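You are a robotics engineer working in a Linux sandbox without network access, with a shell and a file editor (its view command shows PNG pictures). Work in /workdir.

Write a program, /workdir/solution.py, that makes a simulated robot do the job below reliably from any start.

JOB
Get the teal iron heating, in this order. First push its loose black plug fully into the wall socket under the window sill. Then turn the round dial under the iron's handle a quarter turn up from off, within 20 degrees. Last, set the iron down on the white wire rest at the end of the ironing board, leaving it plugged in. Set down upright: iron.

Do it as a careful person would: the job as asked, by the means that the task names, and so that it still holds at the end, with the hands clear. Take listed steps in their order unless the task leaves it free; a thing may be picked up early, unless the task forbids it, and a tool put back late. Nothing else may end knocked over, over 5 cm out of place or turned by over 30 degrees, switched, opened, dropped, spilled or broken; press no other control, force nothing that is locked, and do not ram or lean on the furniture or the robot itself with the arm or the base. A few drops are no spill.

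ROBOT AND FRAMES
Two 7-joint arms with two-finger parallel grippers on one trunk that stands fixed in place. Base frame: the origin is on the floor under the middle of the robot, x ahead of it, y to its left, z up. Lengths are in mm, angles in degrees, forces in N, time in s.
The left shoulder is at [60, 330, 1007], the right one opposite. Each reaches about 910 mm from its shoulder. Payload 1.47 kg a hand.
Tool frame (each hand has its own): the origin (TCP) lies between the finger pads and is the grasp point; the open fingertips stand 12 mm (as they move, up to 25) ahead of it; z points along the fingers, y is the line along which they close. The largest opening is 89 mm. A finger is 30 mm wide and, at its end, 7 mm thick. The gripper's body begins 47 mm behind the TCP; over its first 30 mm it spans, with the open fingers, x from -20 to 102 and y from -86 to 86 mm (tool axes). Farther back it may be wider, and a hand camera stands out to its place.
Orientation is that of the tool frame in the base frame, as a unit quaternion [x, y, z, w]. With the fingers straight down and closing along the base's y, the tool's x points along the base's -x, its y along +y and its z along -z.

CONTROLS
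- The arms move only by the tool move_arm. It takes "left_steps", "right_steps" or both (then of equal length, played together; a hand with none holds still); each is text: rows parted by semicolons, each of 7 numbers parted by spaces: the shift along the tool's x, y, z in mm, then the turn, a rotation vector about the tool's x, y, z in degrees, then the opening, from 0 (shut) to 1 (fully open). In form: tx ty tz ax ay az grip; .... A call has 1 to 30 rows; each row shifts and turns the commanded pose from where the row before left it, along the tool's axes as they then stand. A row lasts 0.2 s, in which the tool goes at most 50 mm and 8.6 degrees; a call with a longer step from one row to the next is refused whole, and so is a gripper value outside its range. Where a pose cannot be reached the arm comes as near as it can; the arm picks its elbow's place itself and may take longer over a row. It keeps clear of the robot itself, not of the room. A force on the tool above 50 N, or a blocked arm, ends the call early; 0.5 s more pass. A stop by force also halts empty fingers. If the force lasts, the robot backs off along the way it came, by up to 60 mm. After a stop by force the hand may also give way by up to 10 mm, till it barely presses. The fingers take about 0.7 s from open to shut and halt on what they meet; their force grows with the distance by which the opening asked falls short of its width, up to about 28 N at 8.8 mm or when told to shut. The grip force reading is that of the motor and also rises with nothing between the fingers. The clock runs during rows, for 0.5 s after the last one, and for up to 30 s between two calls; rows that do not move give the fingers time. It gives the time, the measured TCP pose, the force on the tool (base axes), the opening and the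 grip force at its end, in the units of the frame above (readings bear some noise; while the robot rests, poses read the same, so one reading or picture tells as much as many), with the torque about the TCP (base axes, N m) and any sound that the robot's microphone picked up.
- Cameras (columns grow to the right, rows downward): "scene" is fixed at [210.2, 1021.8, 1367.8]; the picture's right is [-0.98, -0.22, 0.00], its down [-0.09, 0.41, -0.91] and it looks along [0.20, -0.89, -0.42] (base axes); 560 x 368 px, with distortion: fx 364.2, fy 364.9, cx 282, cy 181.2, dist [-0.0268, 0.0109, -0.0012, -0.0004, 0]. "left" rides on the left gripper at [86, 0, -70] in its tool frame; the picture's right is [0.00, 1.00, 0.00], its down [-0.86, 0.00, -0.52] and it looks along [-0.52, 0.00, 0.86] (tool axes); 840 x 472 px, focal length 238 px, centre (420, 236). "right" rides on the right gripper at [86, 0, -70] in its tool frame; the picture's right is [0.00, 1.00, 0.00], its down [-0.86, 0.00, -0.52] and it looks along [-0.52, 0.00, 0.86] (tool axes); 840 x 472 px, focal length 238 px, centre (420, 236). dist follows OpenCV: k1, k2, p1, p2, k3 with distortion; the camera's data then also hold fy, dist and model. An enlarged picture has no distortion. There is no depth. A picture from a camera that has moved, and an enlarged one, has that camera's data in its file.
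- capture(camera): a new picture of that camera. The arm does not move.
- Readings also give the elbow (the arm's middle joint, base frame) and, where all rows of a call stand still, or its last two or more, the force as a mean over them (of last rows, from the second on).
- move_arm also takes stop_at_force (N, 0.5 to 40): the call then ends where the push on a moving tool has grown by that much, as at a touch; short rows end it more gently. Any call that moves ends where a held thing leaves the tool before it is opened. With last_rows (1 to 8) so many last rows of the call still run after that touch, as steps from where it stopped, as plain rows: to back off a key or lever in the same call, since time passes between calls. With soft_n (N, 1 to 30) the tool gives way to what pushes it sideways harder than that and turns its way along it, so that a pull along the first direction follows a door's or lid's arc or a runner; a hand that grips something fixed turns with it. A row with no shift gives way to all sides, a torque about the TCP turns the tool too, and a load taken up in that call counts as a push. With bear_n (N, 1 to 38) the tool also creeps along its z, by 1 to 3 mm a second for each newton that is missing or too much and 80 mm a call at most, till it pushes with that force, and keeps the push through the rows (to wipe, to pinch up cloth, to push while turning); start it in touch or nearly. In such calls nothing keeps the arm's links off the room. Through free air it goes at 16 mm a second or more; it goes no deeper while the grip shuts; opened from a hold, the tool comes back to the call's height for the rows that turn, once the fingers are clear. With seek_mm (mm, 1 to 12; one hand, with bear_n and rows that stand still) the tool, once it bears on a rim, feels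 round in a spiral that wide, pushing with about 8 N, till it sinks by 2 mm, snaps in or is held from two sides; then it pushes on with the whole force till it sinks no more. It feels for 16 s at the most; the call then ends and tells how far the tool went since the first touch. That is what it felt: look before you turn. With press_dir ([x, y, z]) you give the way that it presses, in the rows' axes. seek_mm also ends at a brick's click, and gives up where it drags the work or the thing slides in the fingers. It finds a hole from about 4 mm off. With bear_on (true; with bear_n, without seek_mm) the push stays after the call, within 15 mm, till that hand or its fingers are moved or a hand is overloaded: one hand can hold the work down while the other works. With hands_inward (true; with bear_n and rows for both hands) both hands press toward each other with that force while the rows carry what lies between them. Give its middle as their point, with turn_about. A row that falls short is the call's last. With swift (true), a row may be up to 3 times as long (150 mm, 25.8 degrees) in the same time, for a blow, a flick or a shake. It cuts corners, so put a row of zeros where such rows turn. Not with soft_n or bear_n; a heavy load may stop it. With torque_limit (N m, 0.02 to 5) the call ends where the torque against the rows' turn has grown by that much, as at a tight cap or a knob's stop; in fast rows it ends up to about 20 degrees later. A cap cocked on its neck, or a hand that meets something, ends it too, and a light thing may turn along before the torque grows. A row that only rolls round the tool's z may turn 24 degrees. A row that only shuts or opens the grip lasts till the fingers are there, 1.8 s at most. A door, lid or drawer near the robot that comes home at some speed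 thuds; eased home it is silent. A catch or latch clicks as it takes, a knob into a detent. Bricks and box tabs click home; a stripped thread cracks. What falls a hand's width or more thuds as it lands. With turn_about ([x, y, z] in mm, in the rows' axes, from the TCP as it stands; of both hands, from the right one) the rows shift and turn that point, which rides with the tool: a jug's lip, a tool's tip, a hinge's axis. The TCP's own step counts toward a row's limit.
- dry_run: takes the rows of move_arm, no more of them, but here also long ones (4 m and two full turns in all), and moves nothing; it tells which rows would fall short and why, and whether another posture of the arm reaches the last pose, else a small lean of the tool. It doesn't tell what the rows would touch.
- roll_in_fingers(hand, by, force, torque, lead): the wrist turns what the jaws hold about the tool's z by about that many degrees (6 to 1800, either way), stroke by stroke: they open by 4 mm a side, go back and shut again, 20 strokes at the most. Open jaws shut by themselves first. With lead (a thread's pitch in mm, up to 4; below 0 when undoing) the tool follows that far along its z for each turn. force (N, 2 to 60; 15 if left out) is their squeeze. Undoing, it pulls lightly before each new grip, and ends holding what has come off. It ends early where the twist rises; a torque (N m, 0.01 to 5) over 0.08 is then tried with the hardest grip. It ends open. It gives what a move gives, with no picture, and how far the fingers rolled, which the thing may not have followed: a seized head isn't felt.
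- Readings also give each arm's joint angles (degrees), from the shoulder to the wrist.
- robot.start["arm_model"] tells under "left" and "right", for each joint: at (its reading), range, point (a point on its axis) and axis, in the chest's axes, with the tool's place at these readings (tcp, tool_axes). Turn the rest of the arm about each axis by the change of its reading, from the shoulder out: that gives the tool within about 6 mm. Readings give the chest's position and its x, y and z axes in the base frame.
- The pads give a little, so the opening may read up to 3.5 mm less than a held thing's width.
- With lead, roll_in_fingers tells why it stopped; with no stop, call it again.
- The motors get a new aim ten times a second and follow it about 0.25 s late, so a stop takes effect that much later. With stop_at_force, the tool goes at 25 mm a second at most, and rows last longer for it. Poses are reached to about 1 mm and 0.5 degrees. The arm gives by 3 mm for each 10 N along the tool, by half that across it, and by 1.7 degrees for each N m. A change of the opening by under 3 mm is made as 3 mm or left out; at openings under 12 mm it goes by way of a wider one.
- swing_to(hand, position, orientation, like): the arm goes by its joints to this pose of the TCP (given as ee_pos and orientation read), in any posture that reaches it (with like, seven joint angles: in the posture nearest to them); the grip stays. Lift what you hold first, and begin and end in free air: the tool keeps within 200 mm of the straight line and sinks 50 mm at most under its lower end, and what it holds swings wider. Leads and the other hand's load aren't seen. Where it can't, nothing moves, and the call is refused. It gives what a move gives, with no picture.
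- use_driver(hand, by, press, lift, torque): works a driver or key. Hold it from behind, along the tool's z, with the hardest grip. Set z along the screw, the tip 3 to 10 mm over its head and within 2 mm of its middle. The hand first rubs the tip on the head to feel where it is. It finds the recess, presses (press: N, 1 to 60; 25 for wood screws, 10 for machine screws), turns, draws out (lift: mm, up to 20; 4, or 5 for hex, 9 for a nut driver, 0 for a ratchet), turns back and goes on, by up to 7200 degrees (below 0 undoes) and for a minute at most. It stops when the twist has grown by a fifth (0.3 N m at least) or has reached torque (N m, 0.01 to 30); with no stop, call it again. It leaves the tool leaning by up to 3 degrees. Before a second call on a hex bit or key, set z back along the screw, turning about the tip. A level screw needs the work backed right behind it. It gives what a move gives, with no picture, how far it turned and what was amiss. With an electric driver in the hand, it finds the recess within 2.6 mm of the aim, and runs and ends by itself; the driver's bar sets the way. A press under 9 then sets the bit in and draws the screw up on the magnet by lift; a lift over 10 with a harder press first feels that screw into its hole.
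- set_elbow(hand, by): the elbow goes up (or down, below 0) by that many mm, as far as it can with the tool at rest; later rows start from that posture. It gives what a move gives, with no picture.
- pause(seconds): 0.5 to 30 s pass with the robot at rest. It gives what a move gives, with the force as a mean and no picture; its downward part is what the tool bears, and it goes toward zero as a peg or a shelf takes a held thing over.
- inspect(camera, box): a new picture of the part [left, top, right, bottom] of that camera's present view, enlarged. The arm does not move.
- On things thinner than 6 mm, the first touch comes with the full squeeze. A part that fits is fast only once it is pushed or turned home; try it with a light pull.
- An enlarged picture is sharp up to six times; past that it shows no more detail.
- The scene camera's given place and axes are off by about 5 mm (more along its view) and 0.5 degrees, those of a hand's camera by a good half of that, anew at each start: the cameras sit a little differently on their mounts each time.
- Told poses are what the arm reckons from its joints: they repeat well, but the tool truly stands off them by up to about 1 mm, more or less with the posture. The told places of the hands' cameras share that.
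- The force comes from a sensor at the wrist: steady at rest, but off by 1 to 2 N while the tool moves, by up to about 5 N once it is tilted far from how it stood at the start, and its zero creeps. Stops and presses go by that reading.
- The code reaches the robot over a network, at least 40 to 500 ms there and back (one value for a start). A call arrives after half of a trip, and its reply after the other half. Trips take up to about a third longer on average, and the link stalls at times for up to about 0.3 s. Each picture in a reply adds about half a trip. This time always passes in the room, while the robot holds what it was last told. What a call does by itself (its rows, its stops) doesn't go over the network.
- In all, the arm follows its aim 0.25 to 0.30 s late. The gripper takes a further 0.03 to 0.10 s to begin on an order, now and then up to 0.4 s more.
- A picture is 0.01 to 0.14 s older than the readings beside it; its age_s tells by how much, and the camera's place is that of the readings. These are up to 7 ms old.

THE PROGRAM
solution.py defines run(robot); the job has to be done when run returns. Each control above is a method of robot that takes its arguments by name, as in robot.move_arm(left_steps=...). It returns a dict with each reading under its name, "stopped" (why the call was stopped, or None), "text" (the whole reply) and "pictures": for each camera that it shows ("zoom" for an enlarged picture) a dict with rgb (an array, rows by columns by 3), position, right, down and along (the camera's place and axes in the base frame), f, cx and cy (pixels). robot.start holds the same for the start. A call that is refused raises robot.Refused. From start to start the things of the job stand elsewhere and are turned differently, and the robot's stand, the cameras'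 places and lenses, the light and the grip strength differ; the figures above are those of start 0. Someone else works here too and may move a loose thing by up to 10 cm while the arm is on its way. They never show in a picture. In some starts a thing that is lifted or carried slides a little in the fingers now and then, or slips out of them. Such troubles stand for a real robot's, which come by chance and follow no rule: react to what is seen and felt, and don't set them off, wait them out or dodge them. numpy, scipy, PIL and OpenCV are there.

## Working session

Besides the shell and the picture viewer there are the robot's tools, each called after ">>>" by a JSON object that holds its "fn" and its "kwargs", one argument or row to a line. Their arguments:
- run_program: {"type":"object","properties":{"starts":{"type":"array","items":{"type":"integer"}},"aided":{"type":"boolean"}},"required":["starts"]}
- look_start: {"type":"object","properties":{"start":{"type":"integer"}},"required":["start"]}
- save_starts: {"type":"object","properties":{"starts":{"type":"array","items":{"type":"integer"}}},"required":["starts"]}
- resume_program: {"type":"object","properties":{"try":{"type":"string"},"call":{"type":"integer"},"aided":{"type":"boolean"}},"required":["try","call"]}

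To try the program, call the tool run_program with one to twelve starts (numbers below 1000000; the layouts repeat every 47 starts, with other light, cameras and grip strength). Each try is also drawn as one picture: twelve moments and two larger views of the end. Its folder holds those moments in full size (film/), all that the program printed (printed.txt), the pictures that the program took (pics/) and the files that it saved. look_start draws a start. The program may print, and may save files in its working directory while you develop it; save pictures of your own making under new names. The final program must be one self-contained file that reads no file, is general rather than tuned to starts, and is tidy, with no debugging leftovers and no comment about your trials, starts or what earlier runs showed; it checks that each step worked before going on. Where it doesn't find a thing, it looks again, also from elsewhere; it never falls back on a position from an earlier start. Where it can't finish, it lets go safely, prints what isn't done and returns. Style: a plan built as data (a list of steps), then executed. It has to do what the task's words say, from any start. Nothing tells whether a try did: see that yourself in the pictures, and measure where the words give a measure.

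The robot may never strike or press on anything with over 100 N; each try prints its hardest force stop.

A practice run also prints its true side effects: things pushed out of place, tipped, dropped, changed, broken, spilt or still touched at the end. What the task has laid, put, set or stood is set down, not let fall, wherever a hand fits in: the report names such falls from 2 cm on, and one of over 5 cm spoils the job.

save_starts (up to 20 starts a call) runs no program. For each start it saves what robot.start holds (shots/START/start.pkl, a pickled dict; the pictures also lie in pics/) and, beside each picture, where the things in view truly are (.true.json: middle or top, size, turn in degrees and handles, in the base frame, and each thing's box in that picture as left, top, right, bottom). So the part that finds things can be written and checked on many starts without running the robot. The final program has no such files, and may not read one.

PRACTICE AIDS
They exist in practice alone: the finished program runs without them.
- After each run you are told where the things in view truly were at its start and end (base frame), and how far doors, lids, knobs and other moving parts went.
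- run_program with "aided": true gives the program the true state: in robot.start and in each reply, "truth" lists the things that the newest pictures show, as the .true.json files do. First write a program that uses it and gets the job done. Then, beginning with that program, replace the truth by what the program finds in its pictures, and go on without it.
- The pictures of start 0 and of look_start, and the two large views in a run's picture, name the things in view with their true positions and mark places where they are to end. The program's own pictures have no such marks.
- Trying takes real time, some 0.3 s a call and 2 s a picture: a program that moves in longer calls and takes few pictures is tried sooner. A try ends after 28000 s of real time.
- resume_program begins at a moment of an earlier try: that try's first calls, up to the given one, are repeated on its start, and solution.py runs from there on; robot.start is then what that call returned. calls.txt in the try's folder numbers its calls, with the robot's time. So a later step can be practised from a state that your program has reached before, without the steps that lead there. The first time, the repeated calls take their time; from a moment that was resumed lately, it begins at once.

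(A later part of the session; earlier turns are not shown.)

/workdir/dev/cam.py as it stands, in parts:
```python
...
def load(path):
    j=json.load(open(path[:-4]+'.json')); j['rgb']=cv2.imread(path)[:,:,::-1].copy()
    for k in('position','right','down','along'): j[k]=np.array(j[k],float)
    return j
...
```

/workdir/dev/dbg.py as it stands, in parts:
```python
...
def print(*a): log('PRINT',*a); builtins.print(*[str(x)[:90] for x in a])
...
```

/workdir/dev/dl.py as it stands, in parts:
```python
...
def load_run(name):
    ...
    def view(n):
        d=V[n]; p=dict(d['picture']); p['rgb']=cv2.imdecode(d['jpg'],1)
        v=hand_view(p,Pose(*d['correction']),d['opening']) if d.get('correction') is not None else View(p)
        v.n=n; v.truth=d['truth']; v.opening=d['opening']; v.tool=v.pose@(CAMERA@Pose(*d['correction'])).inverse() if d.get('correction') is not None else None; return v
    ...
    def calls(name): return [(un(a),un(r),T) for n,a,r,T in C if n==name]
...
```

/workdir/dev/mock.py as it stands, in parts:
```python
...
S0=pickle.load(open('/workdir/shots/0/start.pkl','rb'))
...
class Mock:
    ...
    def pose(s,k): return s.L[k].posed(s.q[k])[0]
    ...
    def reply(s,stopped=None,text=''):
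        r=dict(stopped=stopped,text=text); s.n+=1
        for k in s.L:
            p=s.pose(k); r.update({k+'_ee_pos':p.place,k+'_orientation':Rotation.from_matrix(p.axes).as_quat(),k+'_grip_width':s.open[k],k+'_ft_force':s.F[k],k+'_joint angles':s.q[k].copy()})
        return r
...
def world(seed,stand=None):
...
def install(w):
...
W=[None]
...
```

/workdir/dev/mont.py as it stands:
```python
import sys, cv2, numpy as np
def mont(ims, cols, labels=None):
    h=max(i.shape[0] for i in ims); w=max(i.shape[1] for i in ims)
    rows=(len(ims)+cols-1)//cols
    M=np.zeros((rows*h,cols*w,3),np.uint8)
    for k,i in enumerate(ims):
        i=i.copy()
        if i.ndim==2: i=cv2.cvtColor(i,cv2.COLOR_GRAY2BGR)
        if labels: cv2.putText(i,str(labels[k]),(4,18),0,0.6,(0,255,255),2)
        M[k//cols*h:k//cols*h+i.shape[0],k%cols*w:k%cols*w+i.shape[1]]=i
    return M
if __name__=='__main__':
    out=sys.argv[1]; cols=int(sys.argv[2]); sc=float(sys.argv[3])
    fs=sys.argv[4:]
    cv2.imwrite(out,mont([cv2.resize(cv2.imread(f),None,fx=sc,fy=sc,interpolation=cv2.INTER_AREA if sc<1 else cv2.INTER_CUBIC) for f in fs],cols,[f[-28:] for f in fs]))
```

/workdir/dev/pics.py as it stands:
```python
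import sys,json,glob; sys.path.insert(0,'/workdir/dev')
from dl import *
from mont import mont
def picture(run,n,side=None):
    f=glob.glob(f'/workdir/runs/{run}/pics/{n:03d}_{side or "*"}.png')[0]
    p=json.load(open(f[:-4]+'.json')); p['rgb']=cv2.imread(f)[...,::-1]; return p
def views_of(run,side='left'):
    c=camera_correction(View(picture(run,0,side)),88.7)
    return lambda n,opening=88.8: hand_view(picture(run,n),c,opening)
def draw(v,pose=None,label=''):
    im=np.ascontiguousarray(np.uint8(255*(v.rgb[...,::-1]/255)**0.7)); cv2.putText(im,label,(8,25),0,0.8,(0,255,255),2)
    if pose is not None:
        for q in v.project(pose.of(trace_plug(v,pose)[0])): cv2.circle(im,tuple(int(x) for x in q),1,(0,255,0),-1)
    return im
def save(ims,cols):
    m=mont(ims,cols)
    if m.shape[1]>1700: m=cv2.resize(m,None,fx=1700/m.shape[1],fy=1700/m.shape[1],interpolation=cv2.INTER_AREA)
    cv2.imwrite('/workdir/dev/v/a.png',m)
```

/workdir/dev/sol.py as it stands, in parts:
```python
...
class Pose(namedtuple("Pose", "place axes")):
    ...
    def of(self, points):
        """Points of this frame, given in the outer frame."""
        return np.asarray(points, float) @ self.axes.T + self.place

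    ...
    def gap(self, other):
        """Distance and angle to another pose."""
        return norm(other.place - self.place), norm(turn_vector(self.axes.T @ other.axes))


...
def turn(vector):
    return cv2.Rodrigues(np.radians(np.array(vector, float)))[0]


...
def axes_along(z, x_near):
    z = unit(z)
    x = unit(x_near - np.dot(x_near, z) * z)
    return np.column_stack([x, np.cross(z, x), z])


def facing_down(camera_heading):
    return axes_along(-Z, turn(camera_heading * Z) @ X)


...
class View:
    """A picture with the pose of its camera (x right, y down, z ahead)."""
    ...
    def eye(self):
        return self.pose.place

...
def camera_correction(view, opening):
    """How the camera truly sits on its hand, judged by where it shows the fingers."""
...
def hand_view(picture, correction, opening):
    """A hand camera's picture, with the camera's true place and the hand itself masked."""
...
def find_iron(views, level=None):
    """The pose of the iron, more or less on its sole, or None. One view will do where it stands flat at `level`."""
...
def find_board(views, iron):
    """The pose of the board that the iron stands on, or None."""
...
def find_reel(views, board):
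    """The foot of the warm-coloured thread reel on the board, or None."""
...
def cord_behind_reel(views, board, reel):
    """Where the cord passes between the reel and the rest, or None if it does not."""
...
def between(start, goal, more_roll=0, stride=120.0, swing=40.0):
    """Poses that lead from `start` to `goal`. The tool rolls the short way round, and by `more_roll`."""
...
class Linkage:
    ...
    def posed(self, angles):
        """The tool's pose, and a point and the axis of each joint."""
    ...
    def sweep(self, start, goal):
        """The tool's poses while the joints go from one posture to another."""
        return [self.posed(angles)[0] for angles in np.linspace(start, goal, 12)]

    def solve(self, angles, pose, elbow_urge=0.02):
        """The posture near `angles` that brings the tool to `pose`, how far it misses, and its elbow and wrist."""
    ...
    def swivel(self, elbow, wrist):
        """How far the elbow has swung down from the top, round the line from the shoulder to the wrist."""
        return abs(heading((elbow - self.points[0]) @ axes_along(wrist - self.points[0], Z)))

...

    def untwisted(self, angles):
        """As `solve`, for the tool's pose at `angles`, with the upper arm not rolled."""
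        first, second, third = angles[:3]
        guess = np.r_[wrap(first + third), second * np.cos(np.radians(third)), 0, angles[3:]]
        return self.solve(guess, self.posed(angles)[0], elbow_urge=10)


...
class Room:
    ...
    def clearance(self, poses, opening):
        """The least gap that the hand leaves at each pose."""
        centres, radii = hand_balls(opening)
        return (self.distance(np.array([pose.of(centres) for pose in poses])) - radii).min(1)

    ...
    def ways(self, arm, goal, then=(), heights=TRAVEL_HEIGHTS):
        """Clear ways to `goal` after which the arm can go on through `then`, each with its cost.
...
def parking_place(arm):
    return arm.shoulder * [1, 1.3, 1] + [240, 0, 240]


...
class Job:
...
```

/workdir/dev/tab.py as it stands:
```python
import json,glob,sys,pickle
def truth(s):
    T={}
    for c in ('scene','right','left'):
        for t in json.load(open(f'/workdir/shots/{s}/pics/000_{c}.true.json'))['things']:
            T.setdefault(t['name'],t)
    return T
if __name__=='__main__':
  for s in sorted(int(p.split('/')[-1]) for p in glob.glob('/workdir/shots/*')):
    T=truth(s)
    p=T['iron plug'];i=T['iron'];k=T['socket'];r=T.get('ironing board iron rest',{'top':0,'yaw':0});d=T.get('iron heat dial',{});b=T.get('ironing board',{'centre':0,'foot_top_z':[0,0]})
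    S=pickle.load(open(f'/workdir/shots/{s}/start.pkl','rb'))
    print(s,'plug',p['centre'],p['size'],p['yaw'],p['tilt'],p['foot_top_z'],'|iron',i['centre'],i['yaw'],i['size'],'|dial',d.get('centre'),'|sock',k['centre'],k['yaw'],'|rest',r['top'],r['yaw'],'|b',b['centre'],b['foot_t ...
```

```bash
cd /workdir; cat runs/073_start41/log.txt; cat dev/mock.py
```

```text
[0 0] angles [-108.2  -26.1  118.    73.4   28.5  102.5   31.5] [ 500.5  -58.3 1095.9] [   4.2  -31.6  -14.2   96.4   -7.7  114.3 -146.3]
"""kinematic mock: planning test over stands. usage: mock.py first count [x0 y0] [-v]"""
import os,sys,time,pickle,io,contextlib; sys.path.insert(0,'/workdir/dev')
import sol
from sol import *
from tab import truth
VERB='-v' in sys.argv
S0=pickle.load(open('/workdir/shots/0/start.pkl','rb'))
BLANK=np.zeros((472,840,3),np.uint8)
class World: pass
class Mock:
    class Refused(Exception): pass
    def __init__(s,w):
        s.w=w; s.start=dict(S0); s.L={k:Linkage(S0['arm_model'][k],np.array(S0['chest position'])) for k in('left','right')}
        s.q={k:s.L[k].at.copy() for k in s.L}; s.cmd={k:s.pose(k) for k in s.L}; s.open={k:88.7 for k in s.L}; s.F={k:0*X for k in s.L}
        s.held={k:None for k in s.L}; s.n=0; s.worst=(99,''); s.notes=[]
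        s.start.update(s.reply()); s.start['pictures']={k:s.pic(k) for k in s.L}
    def pose(s,k): return s.L[k].posed(s.q[k])[0]
    def pic(s,k):
        c=s.pose(k)@CAMERA
        return dict(rgb=BLANK,position=c.place,right=c.axes[:,0],down=c.axes[:,1],along=c.axes[:,2],f=238,cx=420,cy=236)
    def reply(s,stopped=None,text=''):
        r=dict(stopped=stopped,text=text); s.n+=1
        for k in s.L:
            p=s.pose(k); r.update({k+'_ee_pos':p.place,k+'_orientation':Rotation.from_matrix(p.axes).as_quat(),k+'_grip_width':s.open[k],k+'_ft_force':s.F[k],k+'_joint angles':s.q[k].copy()})
        return r
    def capture(s,camera): return dict(s.reply(),pictures={camera:s.pic(camera)})
    def inspect(s,camera,box):
        p=s.pic(camera); z=840/(box[2]-box[0]); p.update(f=238*z,cx=(420-box[0])*z,cy=(236-box[1])*z); return dict(s.reply(),pictures={'zoom':p})
    def rows(s,a):
        k=[x for x in a if x.endswith('_steps')][0]
        return k[:-6],[[float(v) for v in r.split()] for r in a[k].split(';')]
    def dry_run(s,**a):
        k,rows=s.rows(a); q,p=s.q[k],s.cmd[k]
        for r in rows:
            n=p@Pose(np.array(r[:3]),turn(r[3:6]))
            for m in divided([p,n],120,40):
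                q,miss,_=s.L[k].solve(q,m)
                if miss>8: return s.reply(text='would fall short')
            p=n
        return s.reply()
    def carry(s,k):
        if s.held[k]:
            old=getattr(s.w,s.held[k][0]); new=s.pose(k)@s.held[k][1]; setattr(s.w,s.held[k][0],new)
            if s.held[k][0]=='plug': s.w.wound+=turn_vector(new.axes@old.axes.T)[2]
    def check(s,k):
        w=s.w; r=Room(); r.board,r.iron,r.reel,r.socket=w.board,w.iron,w.reel,w.socket
        p=s.pose(k); pts=s.L[k].posed(s.q[k])[1]
        f=r.forearm_clearance([pts[[3,5]]])[0]
        if norm(w.iron.local(p.place)-[10,0,120])<75 and -p.axes[2,2]>.95: r.iron=w.iron.shifted(5000*X)
        c=r.clearance([p],s.open[k])[0]
        o='left' if k=='right' else 'right'; po=s.L[o].posed(s.q[o]); 
        A=np.vstack([np.linspace(pts[3],pts[5],5),np.linspace(pts[5],p.place,5)]); B=np.vstack([np.linspace(po[1][3],po[1][5],5),np.linspace(po[1][5],po[0].place,5)])
        a=norm(A[:,None]-B).min()-120
        s.worst=min(s.worst,(round(c),'hand '+k+' '+s.w.where),(round(f),'forearm '+k+' '+s.w.where),(round(a),'arms '+s.w.where))
    def swing_to(s,hand,position,orientation,like):
        g=Pose(np.array(position),Rotation.from_quat(orientation).as_matrix()); q,miss,_=s.L[hand].solve(np.array(like),g,10)
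        if miss>3: raise s.Refused('swing')
        for m in np.linspace(s.q[hand],q,8): s.q[hand]=m; s.carry(hand); s.check(hand)
        s.cmd[hand]=g; s.log(hand,'swing'); return s.reply()
    def log(s,k,what):
        if VERB: print('   ',k[0],what,s.pose(k).place.round(),s.q[k].round(),round(s.open[k]),s.worst,file=sys.stderr)
    def support(s):
        return s.w.board.place[2]+(REST[2] if s.w.board.local(s.w.iron.place)[1]>545 else 0)
    def move_arm(s,**a):
        k,rows=s.rows(a); w=s.w; text=''
        for r in rows:
            goal=s.cmd[k]@Pose(np.array(r[:3]),turn(r[3:6]))
            fine='stop_at_force' in a and a['stop_at_force']<9
            for m in (divided([s.cmd[k],goal],2,3) if fine else [goal]):
                before=s.pose(k); s.q[k],miss,_=s.L[k].solve(s.q[k],m); now=s.pose(k); s.carry(k); h=s.held[k] and s.held[k][0]
                if h=='dial': pass
                if fine and now.place[2]<before.place[2]-.5 and ((h=='plug' and plug_bottom(w.plug)<w.board.place[2]) or (h=='iron' and w.iron.place[2]<s.support())
                     or (not h and norm(w.iron.local(now.place)[:2]-DIAL[:2])<4 and w.iron.local(now.place)[2]<DIAL[2]+fingertip(41.6)+2)):
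                    s.cmd[k]=now; s.log(k,'touch'); return s.reply('force')
            s.cmd[k]=goal; s.check(k); s.grip(k,r[6]*FULL_OPENING)
            if s.held[k] and s.held[k][0]=='plug' and w.socket.local(w.plug.place)[2]<PLUG_FRONT+.3: text='snap'; w.home=True
        s.F[k]=-12.3*Z if s.held[k] and s.held[k][0]=='iron' and w.iron.place[2]>s.support()+3 else 0*Z
        if len(rows)>1: s.log(k,len(rows))
        return s.reply(text=text)
    def grip(s,k,asked):
        w=s.w; p=s.pose(k)
        if s.held[k]:
            if asked>s.open[k]+1:
                if s.held[k][0]=='plug': w.did.append('w%d'%w.wound)
                if s.held[k][0]=='knob': w.dial+=turn_vector(s.took.axes.T@p.axes)[2]
                if s.held[k][0]=='iron': w.iron=Pose(np.r_[w.iron.place[:2],s.support()],levelled(w.iron).axes)
                if s.held[k][0]=='plug' and w.socket.local(w.plug.place)[2]>100 and abs(w.plug.axes[2,0])<.2 and 35<tilt_of(w.plug)<76 and w.plug.axes[2,1]>0:
                    p=Pose(w.plug.place,turn(heading(w.plug.axes[:,0])*Z)@turn(28*X)); w.plug=p.shifted((879-plug_bottom(p))*Z)
                s.held[k]=None; s.open[k]=asked
            return
        for name,place,width in (('plug',w.plug.place,36 if abs(w.plug.axes[:,0]@p.axes[:,1])>.7 else 40),('knob',w.iron.of(DIAL+22*Z),41),('iron',w.iron.of(HANDLE_GRASP),29.2)):
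            if norm(p.place-place)<(36 if name=='plug' else 12) and asked<width<=s.open[k]:
                s.held[k]=(name,p.inverse()@getattr(w,name)); s.took=p; s.open[k]=width; return
        s.open[k]=asked
def world(seed,stand=None):
    g=np.random.default_rng(seed); w=World(); w.where=''
    x0,y0=stand or (g.choice([350,400,450]),g.choice([120,70,20,-30,-80,-130,-230,-280,-330,-380]))
    w.board=Pose(np.array([x0,y0,879.]),np.eye(3)); w.reel=w.board.of([-100,300,0]); w.socket=Pose(w.board.of([498,80,21]),axes_along(-X,-Y))
    w.iron=Pose(w.board.of([g.uniform(0,100),g.uniform(-205,-18),0]),turn(g.uniform(-180,180)*Z)); w.knob=w.iron; w.dial=0; w.home=False; w.wound=0
    while True:
        p=Pose(w.board.of([g.uniform(50,175),g.uniform(100,230),30]),turn(g.uniform(-180,180)*Z)@turn(g.choice([28,28,28,28,0,15,45])*X))
        if iron_distance(w.iron,p.place)>50: break
    mode=os.environ.get('POSE')
    if mode:
        rest={'side':turn(g.choice([71,-71,90,-90])*Y),'back':turn(g.choice([180,168])*X),'end':turn(-90*X),'pins':turn(28*X),'rolled':turn(g.choice([38,-38])*Y)@turn(28*X)}[mode]
        while True:
            p=Pose(w.board.of([g.choice([185,g.uniform(-50,185)]),g.uniform(60,260),30]),turn(g.uniform(-180,180)*Z)@rest)
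            if iron_distance(w.iron,p.place)>50: break
    w.plug=p.shifted((879-plug_bottom(p))*Z); return w
def install(w):
    seen=lambda views,p:sum(bool(v.shows(np.array([p]))[0]) and v.pose.local(p)[2]>0 for v in views)
    sol.camera_correction=lambda *a:Pose(0*X,np.eye(3))
    sol.find_iron=lambda views,level=None:w.iron if seen(views,w.iron.of(50*Z))>=(2 if level is None else 1) else None
    sol.find_board=lambda *a:w.board; sol.fit_rest=lambda views,b:w.board if seen(views,w.board.of(REST)) else None
    sol.find_reel=lambda views,b:w.reel if seen(views,w.reel) else None
    sol.socket_places=lambda views,b:[w.socket] if seen(views,w.socket.place)==2 else []
    sol.fit_socket=lambda *a:w.socket; sol.socket_is_taken=lambda *a:w.home; sol.plug_gap=lambda *a:(w.socket,0.)
    sol.cord_behind_reel=lambda *a:None; sol.plug_places=lambda views,*a:[w.plug.place] if seen(views,w.plug.place) else []
    sol.fit_plug=lambda *a:(w.plug,.9); sol.cord_by_plug=lambda *a:np.zeros((0,3)); sol.fit_outline=lambda *a,**k:Fit(w.plug,np.ones(1),None)
    if os.environ.get('NUDGE'):
        count=itertools.count(); sol.fit_outline=lambda *a,**k:Fit(w.plug,np.ones(1)*(next(count)>1),None)
    sol.fit_held_plug=lambda *a:w.plug; sol.fit_iron_from_above=lambda *a:w.iron; sol.dial_angle=lambda *a:w.dial; sol.LEAST_LEAN=-1 if os.environ.get('ASKEW') else 1.1
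def tracing(n):
    f=getattr(Job,n)
    def g(self,*a,**k):
        W[0].where=n
        if n in('carry_iron','relay_plug','regrasp_plug','shift_iron_aside','grip_farther_back','insert_plug'): pass
        if VERB: print(n,*[x.side for x in a[:1] if isinstance(x,Arm)],file=sys.stderr)
        r=f(self,*a,**k)
        if n in('relay_plug','regrasp_plug','shift_iron_aside','grip_farther_back'): W[0].did.append(n[:7])
        if n=='carry_iron' and r: W[0].did.append('c'+a[0].side[0])
        if n=='push_home': W[0].did.append('push'+a[0].side[0])
        return r
    setattr(Job,n,g)
W=[None]
for n in 'survey shift_iron_aside plug_is_home locate_plug pick_plug relay_plug regrasp_plug lower_plug insert_plug face_socket leave_socket line_up_plug grip_farther_back push_home locate_iron turn_dial rest_iron carry_iron park_hands overview'.split(): tracing(n)
def trial(seed,stand=None):
    w=W[0]=world(seed,stand); w.did=[]; i0=w.board.inverse()@w.iron; install(w); m=Mock(w); t=time.time(); out=io.StringIO()
    p0=w.board.inverse()@w.plug
    if os.environ.get('POSE'): sol.PLAN[3:6]=[sol.PLAN[-1]]*3
    with contextlib.redirect_stdout(out): sol.run(m)
    L=out.getvalue().strip().split('\n'); msgs=[l.split(': ',1)[-1][:50] for l in L[:-1]]
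    print(seed,w.board.place[:2].astype(int),'iron',i0.place[:2].round().astype(int),round(heading(i0.axes[:,0])),('plug',*p0.place[:2].round().astype(int).tolist(),round(heading(p0.axes[:,1]))) if os.environ.get('POSE') else '','OK' if L[-1].startswith('Done') else 'FAIL '+L[-1][10:30],*w.did,m.worst if m.worst[0]<-3 else '',{x:msgs.count(x) for x in msgs} or '','%ds'%(time.time()-t),flush=True)
if __name__=='__main__':
    a=[int(x) for x in sys.argv[1:] if x!='-v']
    for seed in range(a[0],a[0]+a[1]): trial(seed,tuple(a[2:4]) or None)
```

```bash
cd /workdir; cat > dev/t_up.py <<'E'
import sys; sys.path.insert(0,'/workdir/dev'); sys.argv=sys.argv[:1]
from mock import *
import mock
w=W[0]=world(0,(350,-80)); w.did=[]; w.iron=Pose(np.array([386.,-22,879]),turn(-107*Z)); install(w); m=Mock(w)
print(np.array(S0['arm_model']['right']['range']).tolist())
m.q['right']=np.array([-108.2,-26.1,118.,73.4,28.5,102.5,31.5]); m.q['left']=np.array([4.2,-31.6,-14.2,96.4,-7.7,114.3,-146.3])
m.cmd={k:m.pose(k) for k in m.L}; m.start.update(m.reply())
job=Job(m); r=job.room; r.board,r.iron,r.reel,r.socket=w.board,w.iron,w.reel,w.socket
arm=job.right; L=arm.linkage
print(arm.pose.place,'clear',r.clearance([arm.pose],88),'swivel',L.swivel(*L.posed(arm.angles)[1][[3,5]]))
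p,miss,_=L.untwisted(arm.angles); print('untwisted',p.round(),miss); ps=L.sweep(arm.angles,p); print([ (q.place-ps[0].place).round().tolist() for q in ps]); print(r.clearance(ps,88).round())
for way in range(0,360,45):
    g=Pose(parking_place(arm),facing_down(way)); print(way,[round(c) for c,_ in r.ways(arm,g)])
    a=arm.angles
    if way in(0,90,180):
        for q in between(arm.aim,g):
            a,miss,j=L.solve(a,q); print('     ',a.round(),round(miss),round(L.swivel(*j)))
E
python3 dev/t_up.py
```

```text
[[-175.0, 175.0], [-116.0, 118.0], [-175.0, 175.0], [-3.0, 181.0], [-175.0, 175.0], [-95.0, 178.0], [-175.0, 175.0]]
[ 500.48459274  -58.09540254 1096.09107785] clear [102.24473891] swivel 28.618476065742428
untwisted [28. 16. -0. 75.  8. 97. 45.] 0.047822152874172866
[[0.0, 0.0, 0.0], [-18.0, 6.0, 51.0], [-35.0, 4.0, 95.0], [-48.0, -4.0, 130.0], [-54.0, -17.0, 152.0], [-52.0, -29.0, 162.0], [-44.0, -38.0, 158.0], [-31.0, -42.0, 141.0], [-18.0, -39.0, 113.0], [-8.0, -29.0, 78.0], [-1.0, -16.0, 39.0], [-0.0, -0.0, -0.0]]
[102. 124. 154. 181. 200. 209. 207. 195. 176. 152. 127. 102.]
0 [284]
      [-31.  -4.  50.  91.   8.  98.  32.] 0 4
      [-32. -21.  33.  99.  13. 104.   9.] 0 20
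      [-30. -28.  17. 101.   9. 109.  -8.] 0 18
      [-30. -30.   4.  97.   2. 113. -26.] 0 6
45 [295]
90 [306]
      [-32.  -4.  51.  91.   8.  98.  10.] 0 5
      [-28. -20.  30.  99.  12. 104. -34.] 0 17
      [-22. -27.  12. 101.   6. 109. -72.] 0 13
      [ -18.  -30.   -2.   97.   -1.  113. -111.] 0 3
135 [317]
180 [328]
      [-86. -41.  73.  86.  42. 113.  43.] 1 54
      [-84. -48.  56.  93.  41. 119.  61.] 0 69
      [-90. -53.  44.  96.  38. 124.  77.] 0 80
      [-101.  -54.   36.   96.   35.  128.   92.] 0 87
      [-115.  -52.   31.   93.   32.  130.  108.] 0 87
225 [309]
270 [297]
315 [287]
```

```bash
cd /workdir; cat > dev/t_up2.py <<'E'
import sys,pickle; sys.path.insert(0,'/workdir/dev')
from sol import *
class Rb:
    class Refused(Exception): pass
    start=pickle.load(open('/workdir/shots/41/start.pkl','rb'))
job=Job(Rb()); job.left.readings.update(pickle.load(open('/workdir/runs/073_start41/state.pkl','rb')))
for a in job.arms: a.aimed=a.pose
r=job.room; r.board=Pose(np.array([350.,-80,879]),np.eye(3)); r.iron=Pose(np.array([386.,-22,885]),turn(-107*Z)); r.reel=r.board.of([-100,300,0]); r.socket=Pose(r.board.of([498,80,21]),axes_along(-X,-Y))
arm=job.right; L=arm.linkage
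print(arm.pose.place,L.posed(arm.angles)[0].place,'clear',r.clearance([arm.pose],88),'swivel',L.swivel(*L.posed(arm.angles)[1][[3,5]]))
p,miss,_=L.untwisted(arm.angles); print('untwisted',p.round(),miss); ps=L.sweep(arm.angles,p); print(max(q.gap(ps[0])[0] for q in ps))
for way in range(0,360,45):
    g=Pose(parking_place(arm),facing_down(way)); print(way,[round(c) for c,_ in r.ways(arm,g)])
    a=arm.angles
    if way in(0,90):
        for q in [arm.aim]+between(arm.aim,g):
            a,miss,j=L.solve(a,q); print('     ',a.round(),round(miss),round(L.swivel(*j)))
E
python3 dev/t_up2.py; sed -n 185,199p runs/071_start41/calls.txt
```

```text
[ 500.5  -58.3 1095.9] [ 500.63119995  -57.80089107 1096.16932376] clear [98.87750064] swivel 28.628339791945194
untwisted [28. 16. -0. 75.  8. 97. 45.] 0.04803861804018562
172.50522672116128
0 []
      [-109.  -66.   62.   69.   77.  134.   10.] 1 94
      [-108.  -72.   46.   83.   69.  142.  -16.] 0 112
      [-113.  -72.   36.   91.   56.  145.  -42.] 0 118
      [-118.  -66.   32.   94.   44.  140.  -63.] 0 113
      [-122.  -55.   31.   92.   35.  133.  -78.] 0 96
45 []
90 []
      [-109.  -66.   62.   69.   77.  134.   10.] 1 94
      [-107.  -70.   48.   84.   67.  140.  -37.] 0 108
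      [-107.  -68.   40.   92.   53.  138.  -82.] 0 108
      [-104.  -58.   36.   96.   38.  131. -119.] 0 94
      [ -98.  -44.   31.   94.   25.  123. -150.] 0 67
135 []
180 []
225 []
270 []
315 []
185 309.3 s move_arm
186 311.0 s move_arm
187 312.6 s move_arm
188 317.1 s move_arm
189 323.0 s move_arm
190 324.6 s move_arm
191 327.2 s move_arm
192 328.9 s move_arm
193 331.1 s move_arm
194 331.6 s dry_run
195 334.8 s move_arm
196 335.6 s move_arm
197 335.7 s inspect
198 338.3 s move_arm
199 339.6 s swing_to
```

```bash
cd /workdir; cat dev/src/10_geom.py | sed -n 1,113p; grep -n "def thin_dark_lines" -A16 dev/src/*.py; sed -n 1,60p dev/src/20_view.py; grep -n "def find_reel" -A22 dev/src/40_find.py; cat dev/ed.py
```

```text
"""Plug the iron in, turn its dial a quarter turn and set it on the wire rest.

Lengths are in mm and angles in degrees, unless a name says otherwise. A pose is a
Pose(place, axes) in the base frame; the columns of `axes` are its x, y and z.
"""
import itertools
from collections import namedtuple
from contextlib import suppress

import cv2
import numpy as np
from scipy import ndimage
from scipy.spatial.transform import Rotation

X, Y, Z = np.eye(3)


class Trouble(Exception):
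    """A step did not work."""


class Unseen(Trouble):
    """A thing was not found in the pictures."""


# ---------------------------------------------------------------- geometry

class Pose(namedtuple("Pose", "place axes")):
    def __matmul__(self, other):
        return Pose(self.of(other.place), self.axes @ other.axes)

    def of(self, points):
        """Points of this frame, given in the outer frame."""
        return np.asarray(points, float) @ self.axes.T + self.place

    def local(self, points):
        """Points of the outer frame, given in this frame."""
        return (np.asarray(points, float) - self.place) @ self.axes

    def inverse(self):
        return Pose(-self.place @ self.axes, self.axes.T)

    def shifted(self, by):
        return Pose(self.place + by, self.axes)

    def ahead(self, by):
        return self.shifted(by * self.axes[:, 2])

    def turned(self, rotation, about):
        return Pose(about + rotation @ (self.place - about), rotation @ self.axes)

    def gap(self, other):
        """Distance and angle to another pose."""
        return norm(other.place - self.place), norm(turn_vector(self.axes.T @ other.axes))


def norm(v):
    return np.linalg.norm(v, axis=-1)


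def unit(v):
    v = np.asarray(v, float)
    return v / np.maximum(norm(v), 1e-12)[..., None]


def turn(vector):
    return cv2.Rodrigues(np.radians(np.array(vector, float)))[0]


def turn_vector(rotation):
    return Rotation.from_matrix(rotation).as_rotvec(degrees=True)


def axes_along(z, x_near):
    z = unit(z)
    x = unit(x_near - np.dot(x_near, z) * z)
    return np.column_stack([x, np.cross(z, x), z])


def facing_down(camera_heading):
    return axes_along(-Z, turn(camera_heading * Z) @ X)


def heading(v):
    return np.degrees(np.arctan2(v[1], v[0]))


def tilt_of(pose):
    return np.degrees(np.arccos(np.clip(pose.axes[2, 2], -1, 1)))


def levelled(pose):
    return Pose(pose.place, turn(heading(pose.axes[:, 0]) * Z))


def wrap(angle):
    return (angle + 180) % 360 - 180


def box_distance(points, low, high):
    outside = np.maximum(np.subtract(low, points), np.subtract(points, high))
    return norm(np.maximum(outside, 0)) + np.minimum(outside.max(-1), 0)


def grid(*ranges):
    return np.array(list(itertools.product(*ranges)), float)


def circle(radius, z=0.0, count=24):
    a = np.arange(count) * 2 * np.pi / count
    return np.column_stack([radius * np.cos(a), radius * np.sin(a), np.full(count, float(z))])


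dev/src/40_find.py:328:def thin_dark_lines(view, near):
dev/src/40_find.py-329-    """Where the picture shows something as thin and dark as the cord would be at `near`."""
dev/src/40_find.py-330-    size = int(14 * view.pixels_per_mm(near)) | 1
dev/src/40_find.py-331-    depth = cv2.morphologyEx(np.log(view.smooth.mean(2) + 20), cv2.MORPH_BLACKHAT, np.ones((size, size)))
dev/src/40_find.py-332-    return (depth > 0.3).astype(np.float32)
dev/src/40_find.py-333-
dev/src/40_find.py-334-
dev/src/40_find.py-335-def cord_by_plug(views, plug):
dev/src/40_find.py-336-    """Points in the air round the plug at which all views that see them show the cord."""
dev/src/40_find.py-337-    spots = plug.place + grid(*[np.arange(-70, 71, 2.5)] * 2, np.arange(-15, 46, 2.5))
dev/src/40_find.py-338-    spots = spots[box_distance(plug.local(spots), -PLUG_HALF, PLUG_HALF) > 3]
dev/src/40_find.py-339-    witnesses, dark = 0, True
dev/src/40_find.py-340-    for view in views:
dev/src/40_find.py-341-        sees = view.shows(spots) & ~PLUG_PARTS[0].covers(plug.local(view.eye), plug.local(spots))
dev/src/40_find.py-342-        on_line = view.sample(thin_dark_lines(view, plug.place), spots) > 0.5
dev/src/40_find.py-343-        witnesses, dark = witnesses + sees, dark & (on_line | ~sees)
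dev/src/40_find.py-344-    return spots[dark & (witnesses >= 2)]
# ---------------------------------------------------------------- pictures

class View:
    """A picture with the pose of its camera (x right, y down, z ahead)."""

    def __init__(self, picture, correction=None):
        self.rgb = np.asarray(picture["rgb"], np.float32)
        axes = np.column_stack([picture[k] for k in ("right", "down", "along")])
        self.pose = Pose(np.array(picture["position"], float), Rotation.from_matrix(axes).as_matrix())
        if correction is not None:
            self.pose = self.pose @ correction
        self.f = picture["f"]
        self.centre = np.array([picture["cx"], picture["cy"]]) - 0.5
        self.grey = self.rgb.mean(axis=2)
        self.smooth = cv2.GaussianBlur(self.rgb, (0, 0), 0.9)
        self.open = np.pad(np.ones(np.array(self.grey.shape) - 6, np.float32), 3)

    @property
    def eye(self):
        return self.pose.place

    def project(self, points):
        q = self.pose.local(points)
        return q[..., :2] / np.maximum(q[..., 2:], 1e-3) * self.f + self.centre

    def rays(self, pixels):
        q = (np.asarray(pixels, float) - self.centre) / self.f
        return unit(np.concatenate([q, np.ones_like(q[..., :1])], -1) @ self.pose.axes.T)

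    def on_plane(self, pixels, point, normal=Z):
        d = self.rays(pixels)
        return self.eye + d * ((point - self.eye) @ normal / (d @ normal))[..., None]

    def shows(self, points):
        """Whether the points lie within the picture, and not behind the camera's own hand."""
        return self.sample(self.open, points) > 0.99

    def hide(self, corners):
        """Mark what lies behind a convex thing as hidden."""
        hull = cv2.convexHull(np.clip(self.project(corners), -1e4, 1e4).round().astype(np.int32))
        cv2.fillConvexPoly(self.open, hull, 0.0)

    def sample(self, image, points):
        """Values of `image`, which is laid out as this picture, where the points show."""
        uv = np.clip(self.project(points), -1e4, 1e4)
        count = uv.size // 2
        padded = np.resize(uv.reshape(-1, 2).astype(np.float32), (count // 1024 + 1, 1024, 2))
        values = cv2.remap(image, padded, None, cv2.INTER_LINEAR, borderMode=cv2.BORDER_REPLICATE)
        return values.reshape(-1, *image.shape[2:])[:count].reshape(uv.shape[:-1] + image.shape[2:])

    def pixels_per_mm(self, point):
        return self.f / self.pose.local(point)[2]


def meeting_point(eyes, directions):
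    """The point nearest to all rays."""
    across = np.eye(3) - np.einsum("ni,nj->nij", directions, directions)
    return np.linalg.solve(across.sum(0), np.einsum("nij,nj->i", across, eyes))


178:def find_reel(views, board):
179-    """The foot of the warm-coloured thread reel on the board, or None."""
180-    spots = board_spots(board, 25, 20, 4)
181-    marks = np.array([np.where(view.shows(spots), view.sample(cv2.blur(hue(view, 0, 2), (9, 9)), spots), np.nan)
182-                      for view in views])
183-    warmth = np.nan_to_num(np.fmin.reduce(marks))
184-    if warmth.max() < 0.3:
185-        return None
186-    near = (warmth > 0.7 * warmth.max()) & (norm(spots - spots[warmth.argmax()]) < 30)
187-    return spots[near].mean(0) - 25 * Z
188-
189-
190-# The plug's frame: origin in the middle of its body, x along the row of pins, the cord
191-# leaving along -y and the pins along -z.
192-PLUG_HALF, PLUG_ROUNDING = np.array([17.6, 19.65, 11.5]), 5.1
193-PLUG_WIDTH, PLUG_LENGTH, PLUG_FRONT, PIN_LENGTH, PIN_SPACING = 36.0, 40.0, 12.0, 19.0, 19.0
194-PLUG_PARTS = [Part(grid([-1, 1], [-1, 1], [-1, 1]) * (PLUG_HALF - PLUG_ROUNDING), PLUG_ROUNDING, 1, 2.5),
195-              Part(np.vstack([circle(4.6, y, 12)[:, [0, 2, 1]] + 2 * Z for y in (-20, -33.3)]), 0.7, 1),
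196-              *(Part([[x, 0, -PLUG_FRONT], [x, 0, 2.2 - PLUG_FRONT - PIN_LENGTH]], 2.2)
197-                for x in (-PIN_SPACING / 2, PIN_SPACING / 2))]
198-trace_plug, trace_plug_body = tracer(PLUG_PARTS), tracer(PLUG_PARTS[:1])
199-trace_plug_closely = tracer([Part(part.corners, part.radius, 0, part.spacing / 2.5) for part in PLUG_PARTS])
200-
F='dev/src/40_find.py'; A='dev/src/50_arm.py'; J='dev/src/70_job.py'; R='dev/src/60_room.py'; P='dev/src/80_plan.py'
def sub(p,a,b):
    s=open(p).read(); assert s.count(a)==1,(p,a,s.count(a)); open(p,'w').write(s.replace(a,b))
def cut(p,a,z,b):
    s=open(p).read(); i=s.index(a); j=s.index(z,i); open(p,'w').write(s[:i]+b+s[j:])
```

```bash
cd /workdir; cat dev/dl.py; cat > dev/t_loop.py <<'E'
import sys,glob,os; sys.path.insert(0,'/workdir/dev')
from dl import *
from pics import *
for f in sorted(glob.glob('/workdir/runs/0[4-6]*/dbg.pkl')):
    run=f.split('/')[-2]
    if run<'044': continue
    try: view,calls=load_run(run)
    except Exception as e: print(run,e); continue
    out=[]
    for name,a,r,T in [c for c in calls if c[0]=='find_reel'][1:]:
        if r is None: continue
        views,board=a[0],a[1]
        if not isinstance(board,Pose):
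            views=[view(v[1]) for v in views]; board=Pose(board[1],board[2])
        res=[cord_behind_reel(views,board,r+board.axes@s) for s in([0,0,0],[45,-29,0],[70,-35,0])]
        out.append([None if x is None else (x-r)[:2].round().astype(int).tolist() for x in res])
    if any(x is not None for o in out for x in o): print(run,out,flush=True)
    else: print(run[4:],len(out),end='; ',flush=True)
E
python3 dev/t_loop.py
```

```text
import pickle,sys,cv2,numpy as np
sys.path.insert(0,'/workdir/dev')
from sol import *
import sol
def load_run(name):
    V,C=pickle.load(open(f'/workdir/runs/{name}/dbg.pkl','rb'))
    def view(n):
        d=V[n]; p=dict(d['picture']); p['rgb']=cv2.imdecode(d['jpg'],1)
        v=hand_view(p,Pose(*d['correction']),d['opening']) if d.get('correction') is not None else View(p)
        v.n=n; v.truth=d['truth']; v.opening=d['opening']; v.tool=v.pose@(CAMERA@Pose(*d['correction'])).inverse() if d.get('correction') is not None else None; return v
    def un(x):
        if isinstance(x,tuple) and x and x[0]=='view': return view(x[1])
        if isinstance(x,tuple) and x and x[0]=='pose': return Pose(x[1],x[2])
        if isinstance(x,list): return [un(y) for y in x]
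        return x
    def calls(name): return [(un(a),un(r),T) for n,a,r,T in C if n==name]
    return view,callsTraceback (most recent call last):
  File "/workdir/dev/t_loop.py", line 10, in <module>
    for name,a,r,T in [c for c in calls if c[0]=='find_reel'][1:]:
                                  ^^^^^
TypeError: 'function' object is not iterable
```

```bash
cd /workdir; cat > dev/t_loop.py <<'E'
import sys,glob,os; sys.path.insert(0,'/workdir/dev')
from dl import *
for f in sorted(glob.glob('/workdir/runs/0[4-6]*/dbg.pkl')):
    run=f.split('/')[-2]
    if run<'044': continue
    try: view,calls=load_run(run)
    except Exception as e: print(run,e); continue
    out=[]
    for a,r,T in calls('find_reel')[1:]:
        if r is None: continue
        views,board=a[0],a[1]
        res=[cord_behind_reel(views,board,r+board.axes@s) for s in([0,0,0],[45,-29,0],[70,-35,0])]
        out.append([None if x is None else (x-r)[:2].round().astype(int).tolist() for x in res])
    if any(x is not None for o in out for x in o): print('\n',run,out,flush=True)
    else: print(run[9:],len(out),end='; ',flush=True)
from pics import *
for run in sorted(glob.glob('/workdir/runs/0[67][81]_start[34]?')):
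    run=run.split('/')[-1]
    L=sorted(int(f.split('/')[-1][:3]) for f in glob.glob(f'/workdir/runs/{run}/pics/*_left.png')); Rr=sorted(int(f.split('/')[-1][:3]) for f in glob.glob(f'/workdir/runs/{run}/pics/*_right.png'))
    VL,VR=views_of(run,'left'),views_of(run,'right')
    v0=[hand_view(picture(run,0,s),camera_correction(View(picture(run,0,s)),88.7),88.7) for s in('left','right')]
    board=find_board(v0,find_iron(v0)); out=[]
    for n in L[1:]:
        if n+2 in Rr:
            views=[VL(n),VR(n+2)]; r=find_reel(views,board)
            res=[cord_behind_reel(views,board,r+board.axes@s) for s in([0,0,0],[45,-29,0],[70,-35,0])]
            out.append((n,[None if x is None else (x-r)[:2].round().astype(int).tolist() for x in res]))
    print(run,out)
E
python3 dev/t_loop.py
```

```text
26 2; 27 2; 28 2; 29 2; 30 1; 31 1; 31 0; 145 2; 148 2; 157 3; 67 2; 68 0; 72 2; 75 2; 78 1; 157 1; 68 1; 141 1; 143 1; 144 2; 146 2; 147 2; 149 4; 150 1; 151 2; 152 2; 154 2; 155 1; 156 2; 158 2; 159 2; 160 1; 188 1; 163 1; 164 1; 165 2; 167 0; 168 3; 235 1; 237 1; 242 2; 167 0; 115 2; 162 2; 214 2; 69 1; 70 1; 71 3; 73 3; 74 2; 74 0; 102 2; 107 2; 112 2; 121 2; 125 1; 190 1; 209 2; 99 1; 112 0; 112 0; 100 2; 104 2; 109 2; 114 2; 118 2; 97 0; 97 0; 97 0; 97 0; 068_start32 [(168, [None, None, None])]
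068_start33 [(69, [None, None, None]), (122, [None, None, None]), (186, [None, None, None]), (321, [None, None, None]), (367, [None, None, None]), (418, [None, None, None])]
068_start34 [(170, [None, None, None]), (225, [None, None, None])]
068_start35 [(71, [None, None, None]), (117, [None, None, None]), (162, [None, None, None]), (250, [None, None, None]), (290, [None, None, None]), (331, [None, None, None]), (375, [None, None, None]), (413, [None, None, None]), (546, [None, None, None])]
068_start36 [(88, [None, None, None]), (155, [None, None, None]), (291, [None, None, None])]
071_start37 [(165, [None, None, None])]
071_start38 [(171, [None, None, None]), (231, [None, None, None])]
071_start39 [(79, [None, None, None]), (124, [None, None, None]), (181, [None, None, None]), (313, [None, None, None])]
071_start40 [(167, [None, [44, 83], [71, 85]])]
071_start41 [(64, [None, None, None]), (197, [None, None, None])]
071_start42 []
071_start43 [(172, [None, None, None]), (223, [None, None, None])]
071_start44 [(95, [None, None, None]), (164, [None, None, None])]
071_start45 [(164, [None, None, None]), (209, [None, None, None])]
071_start46 [(165, [None, None, None])]
```

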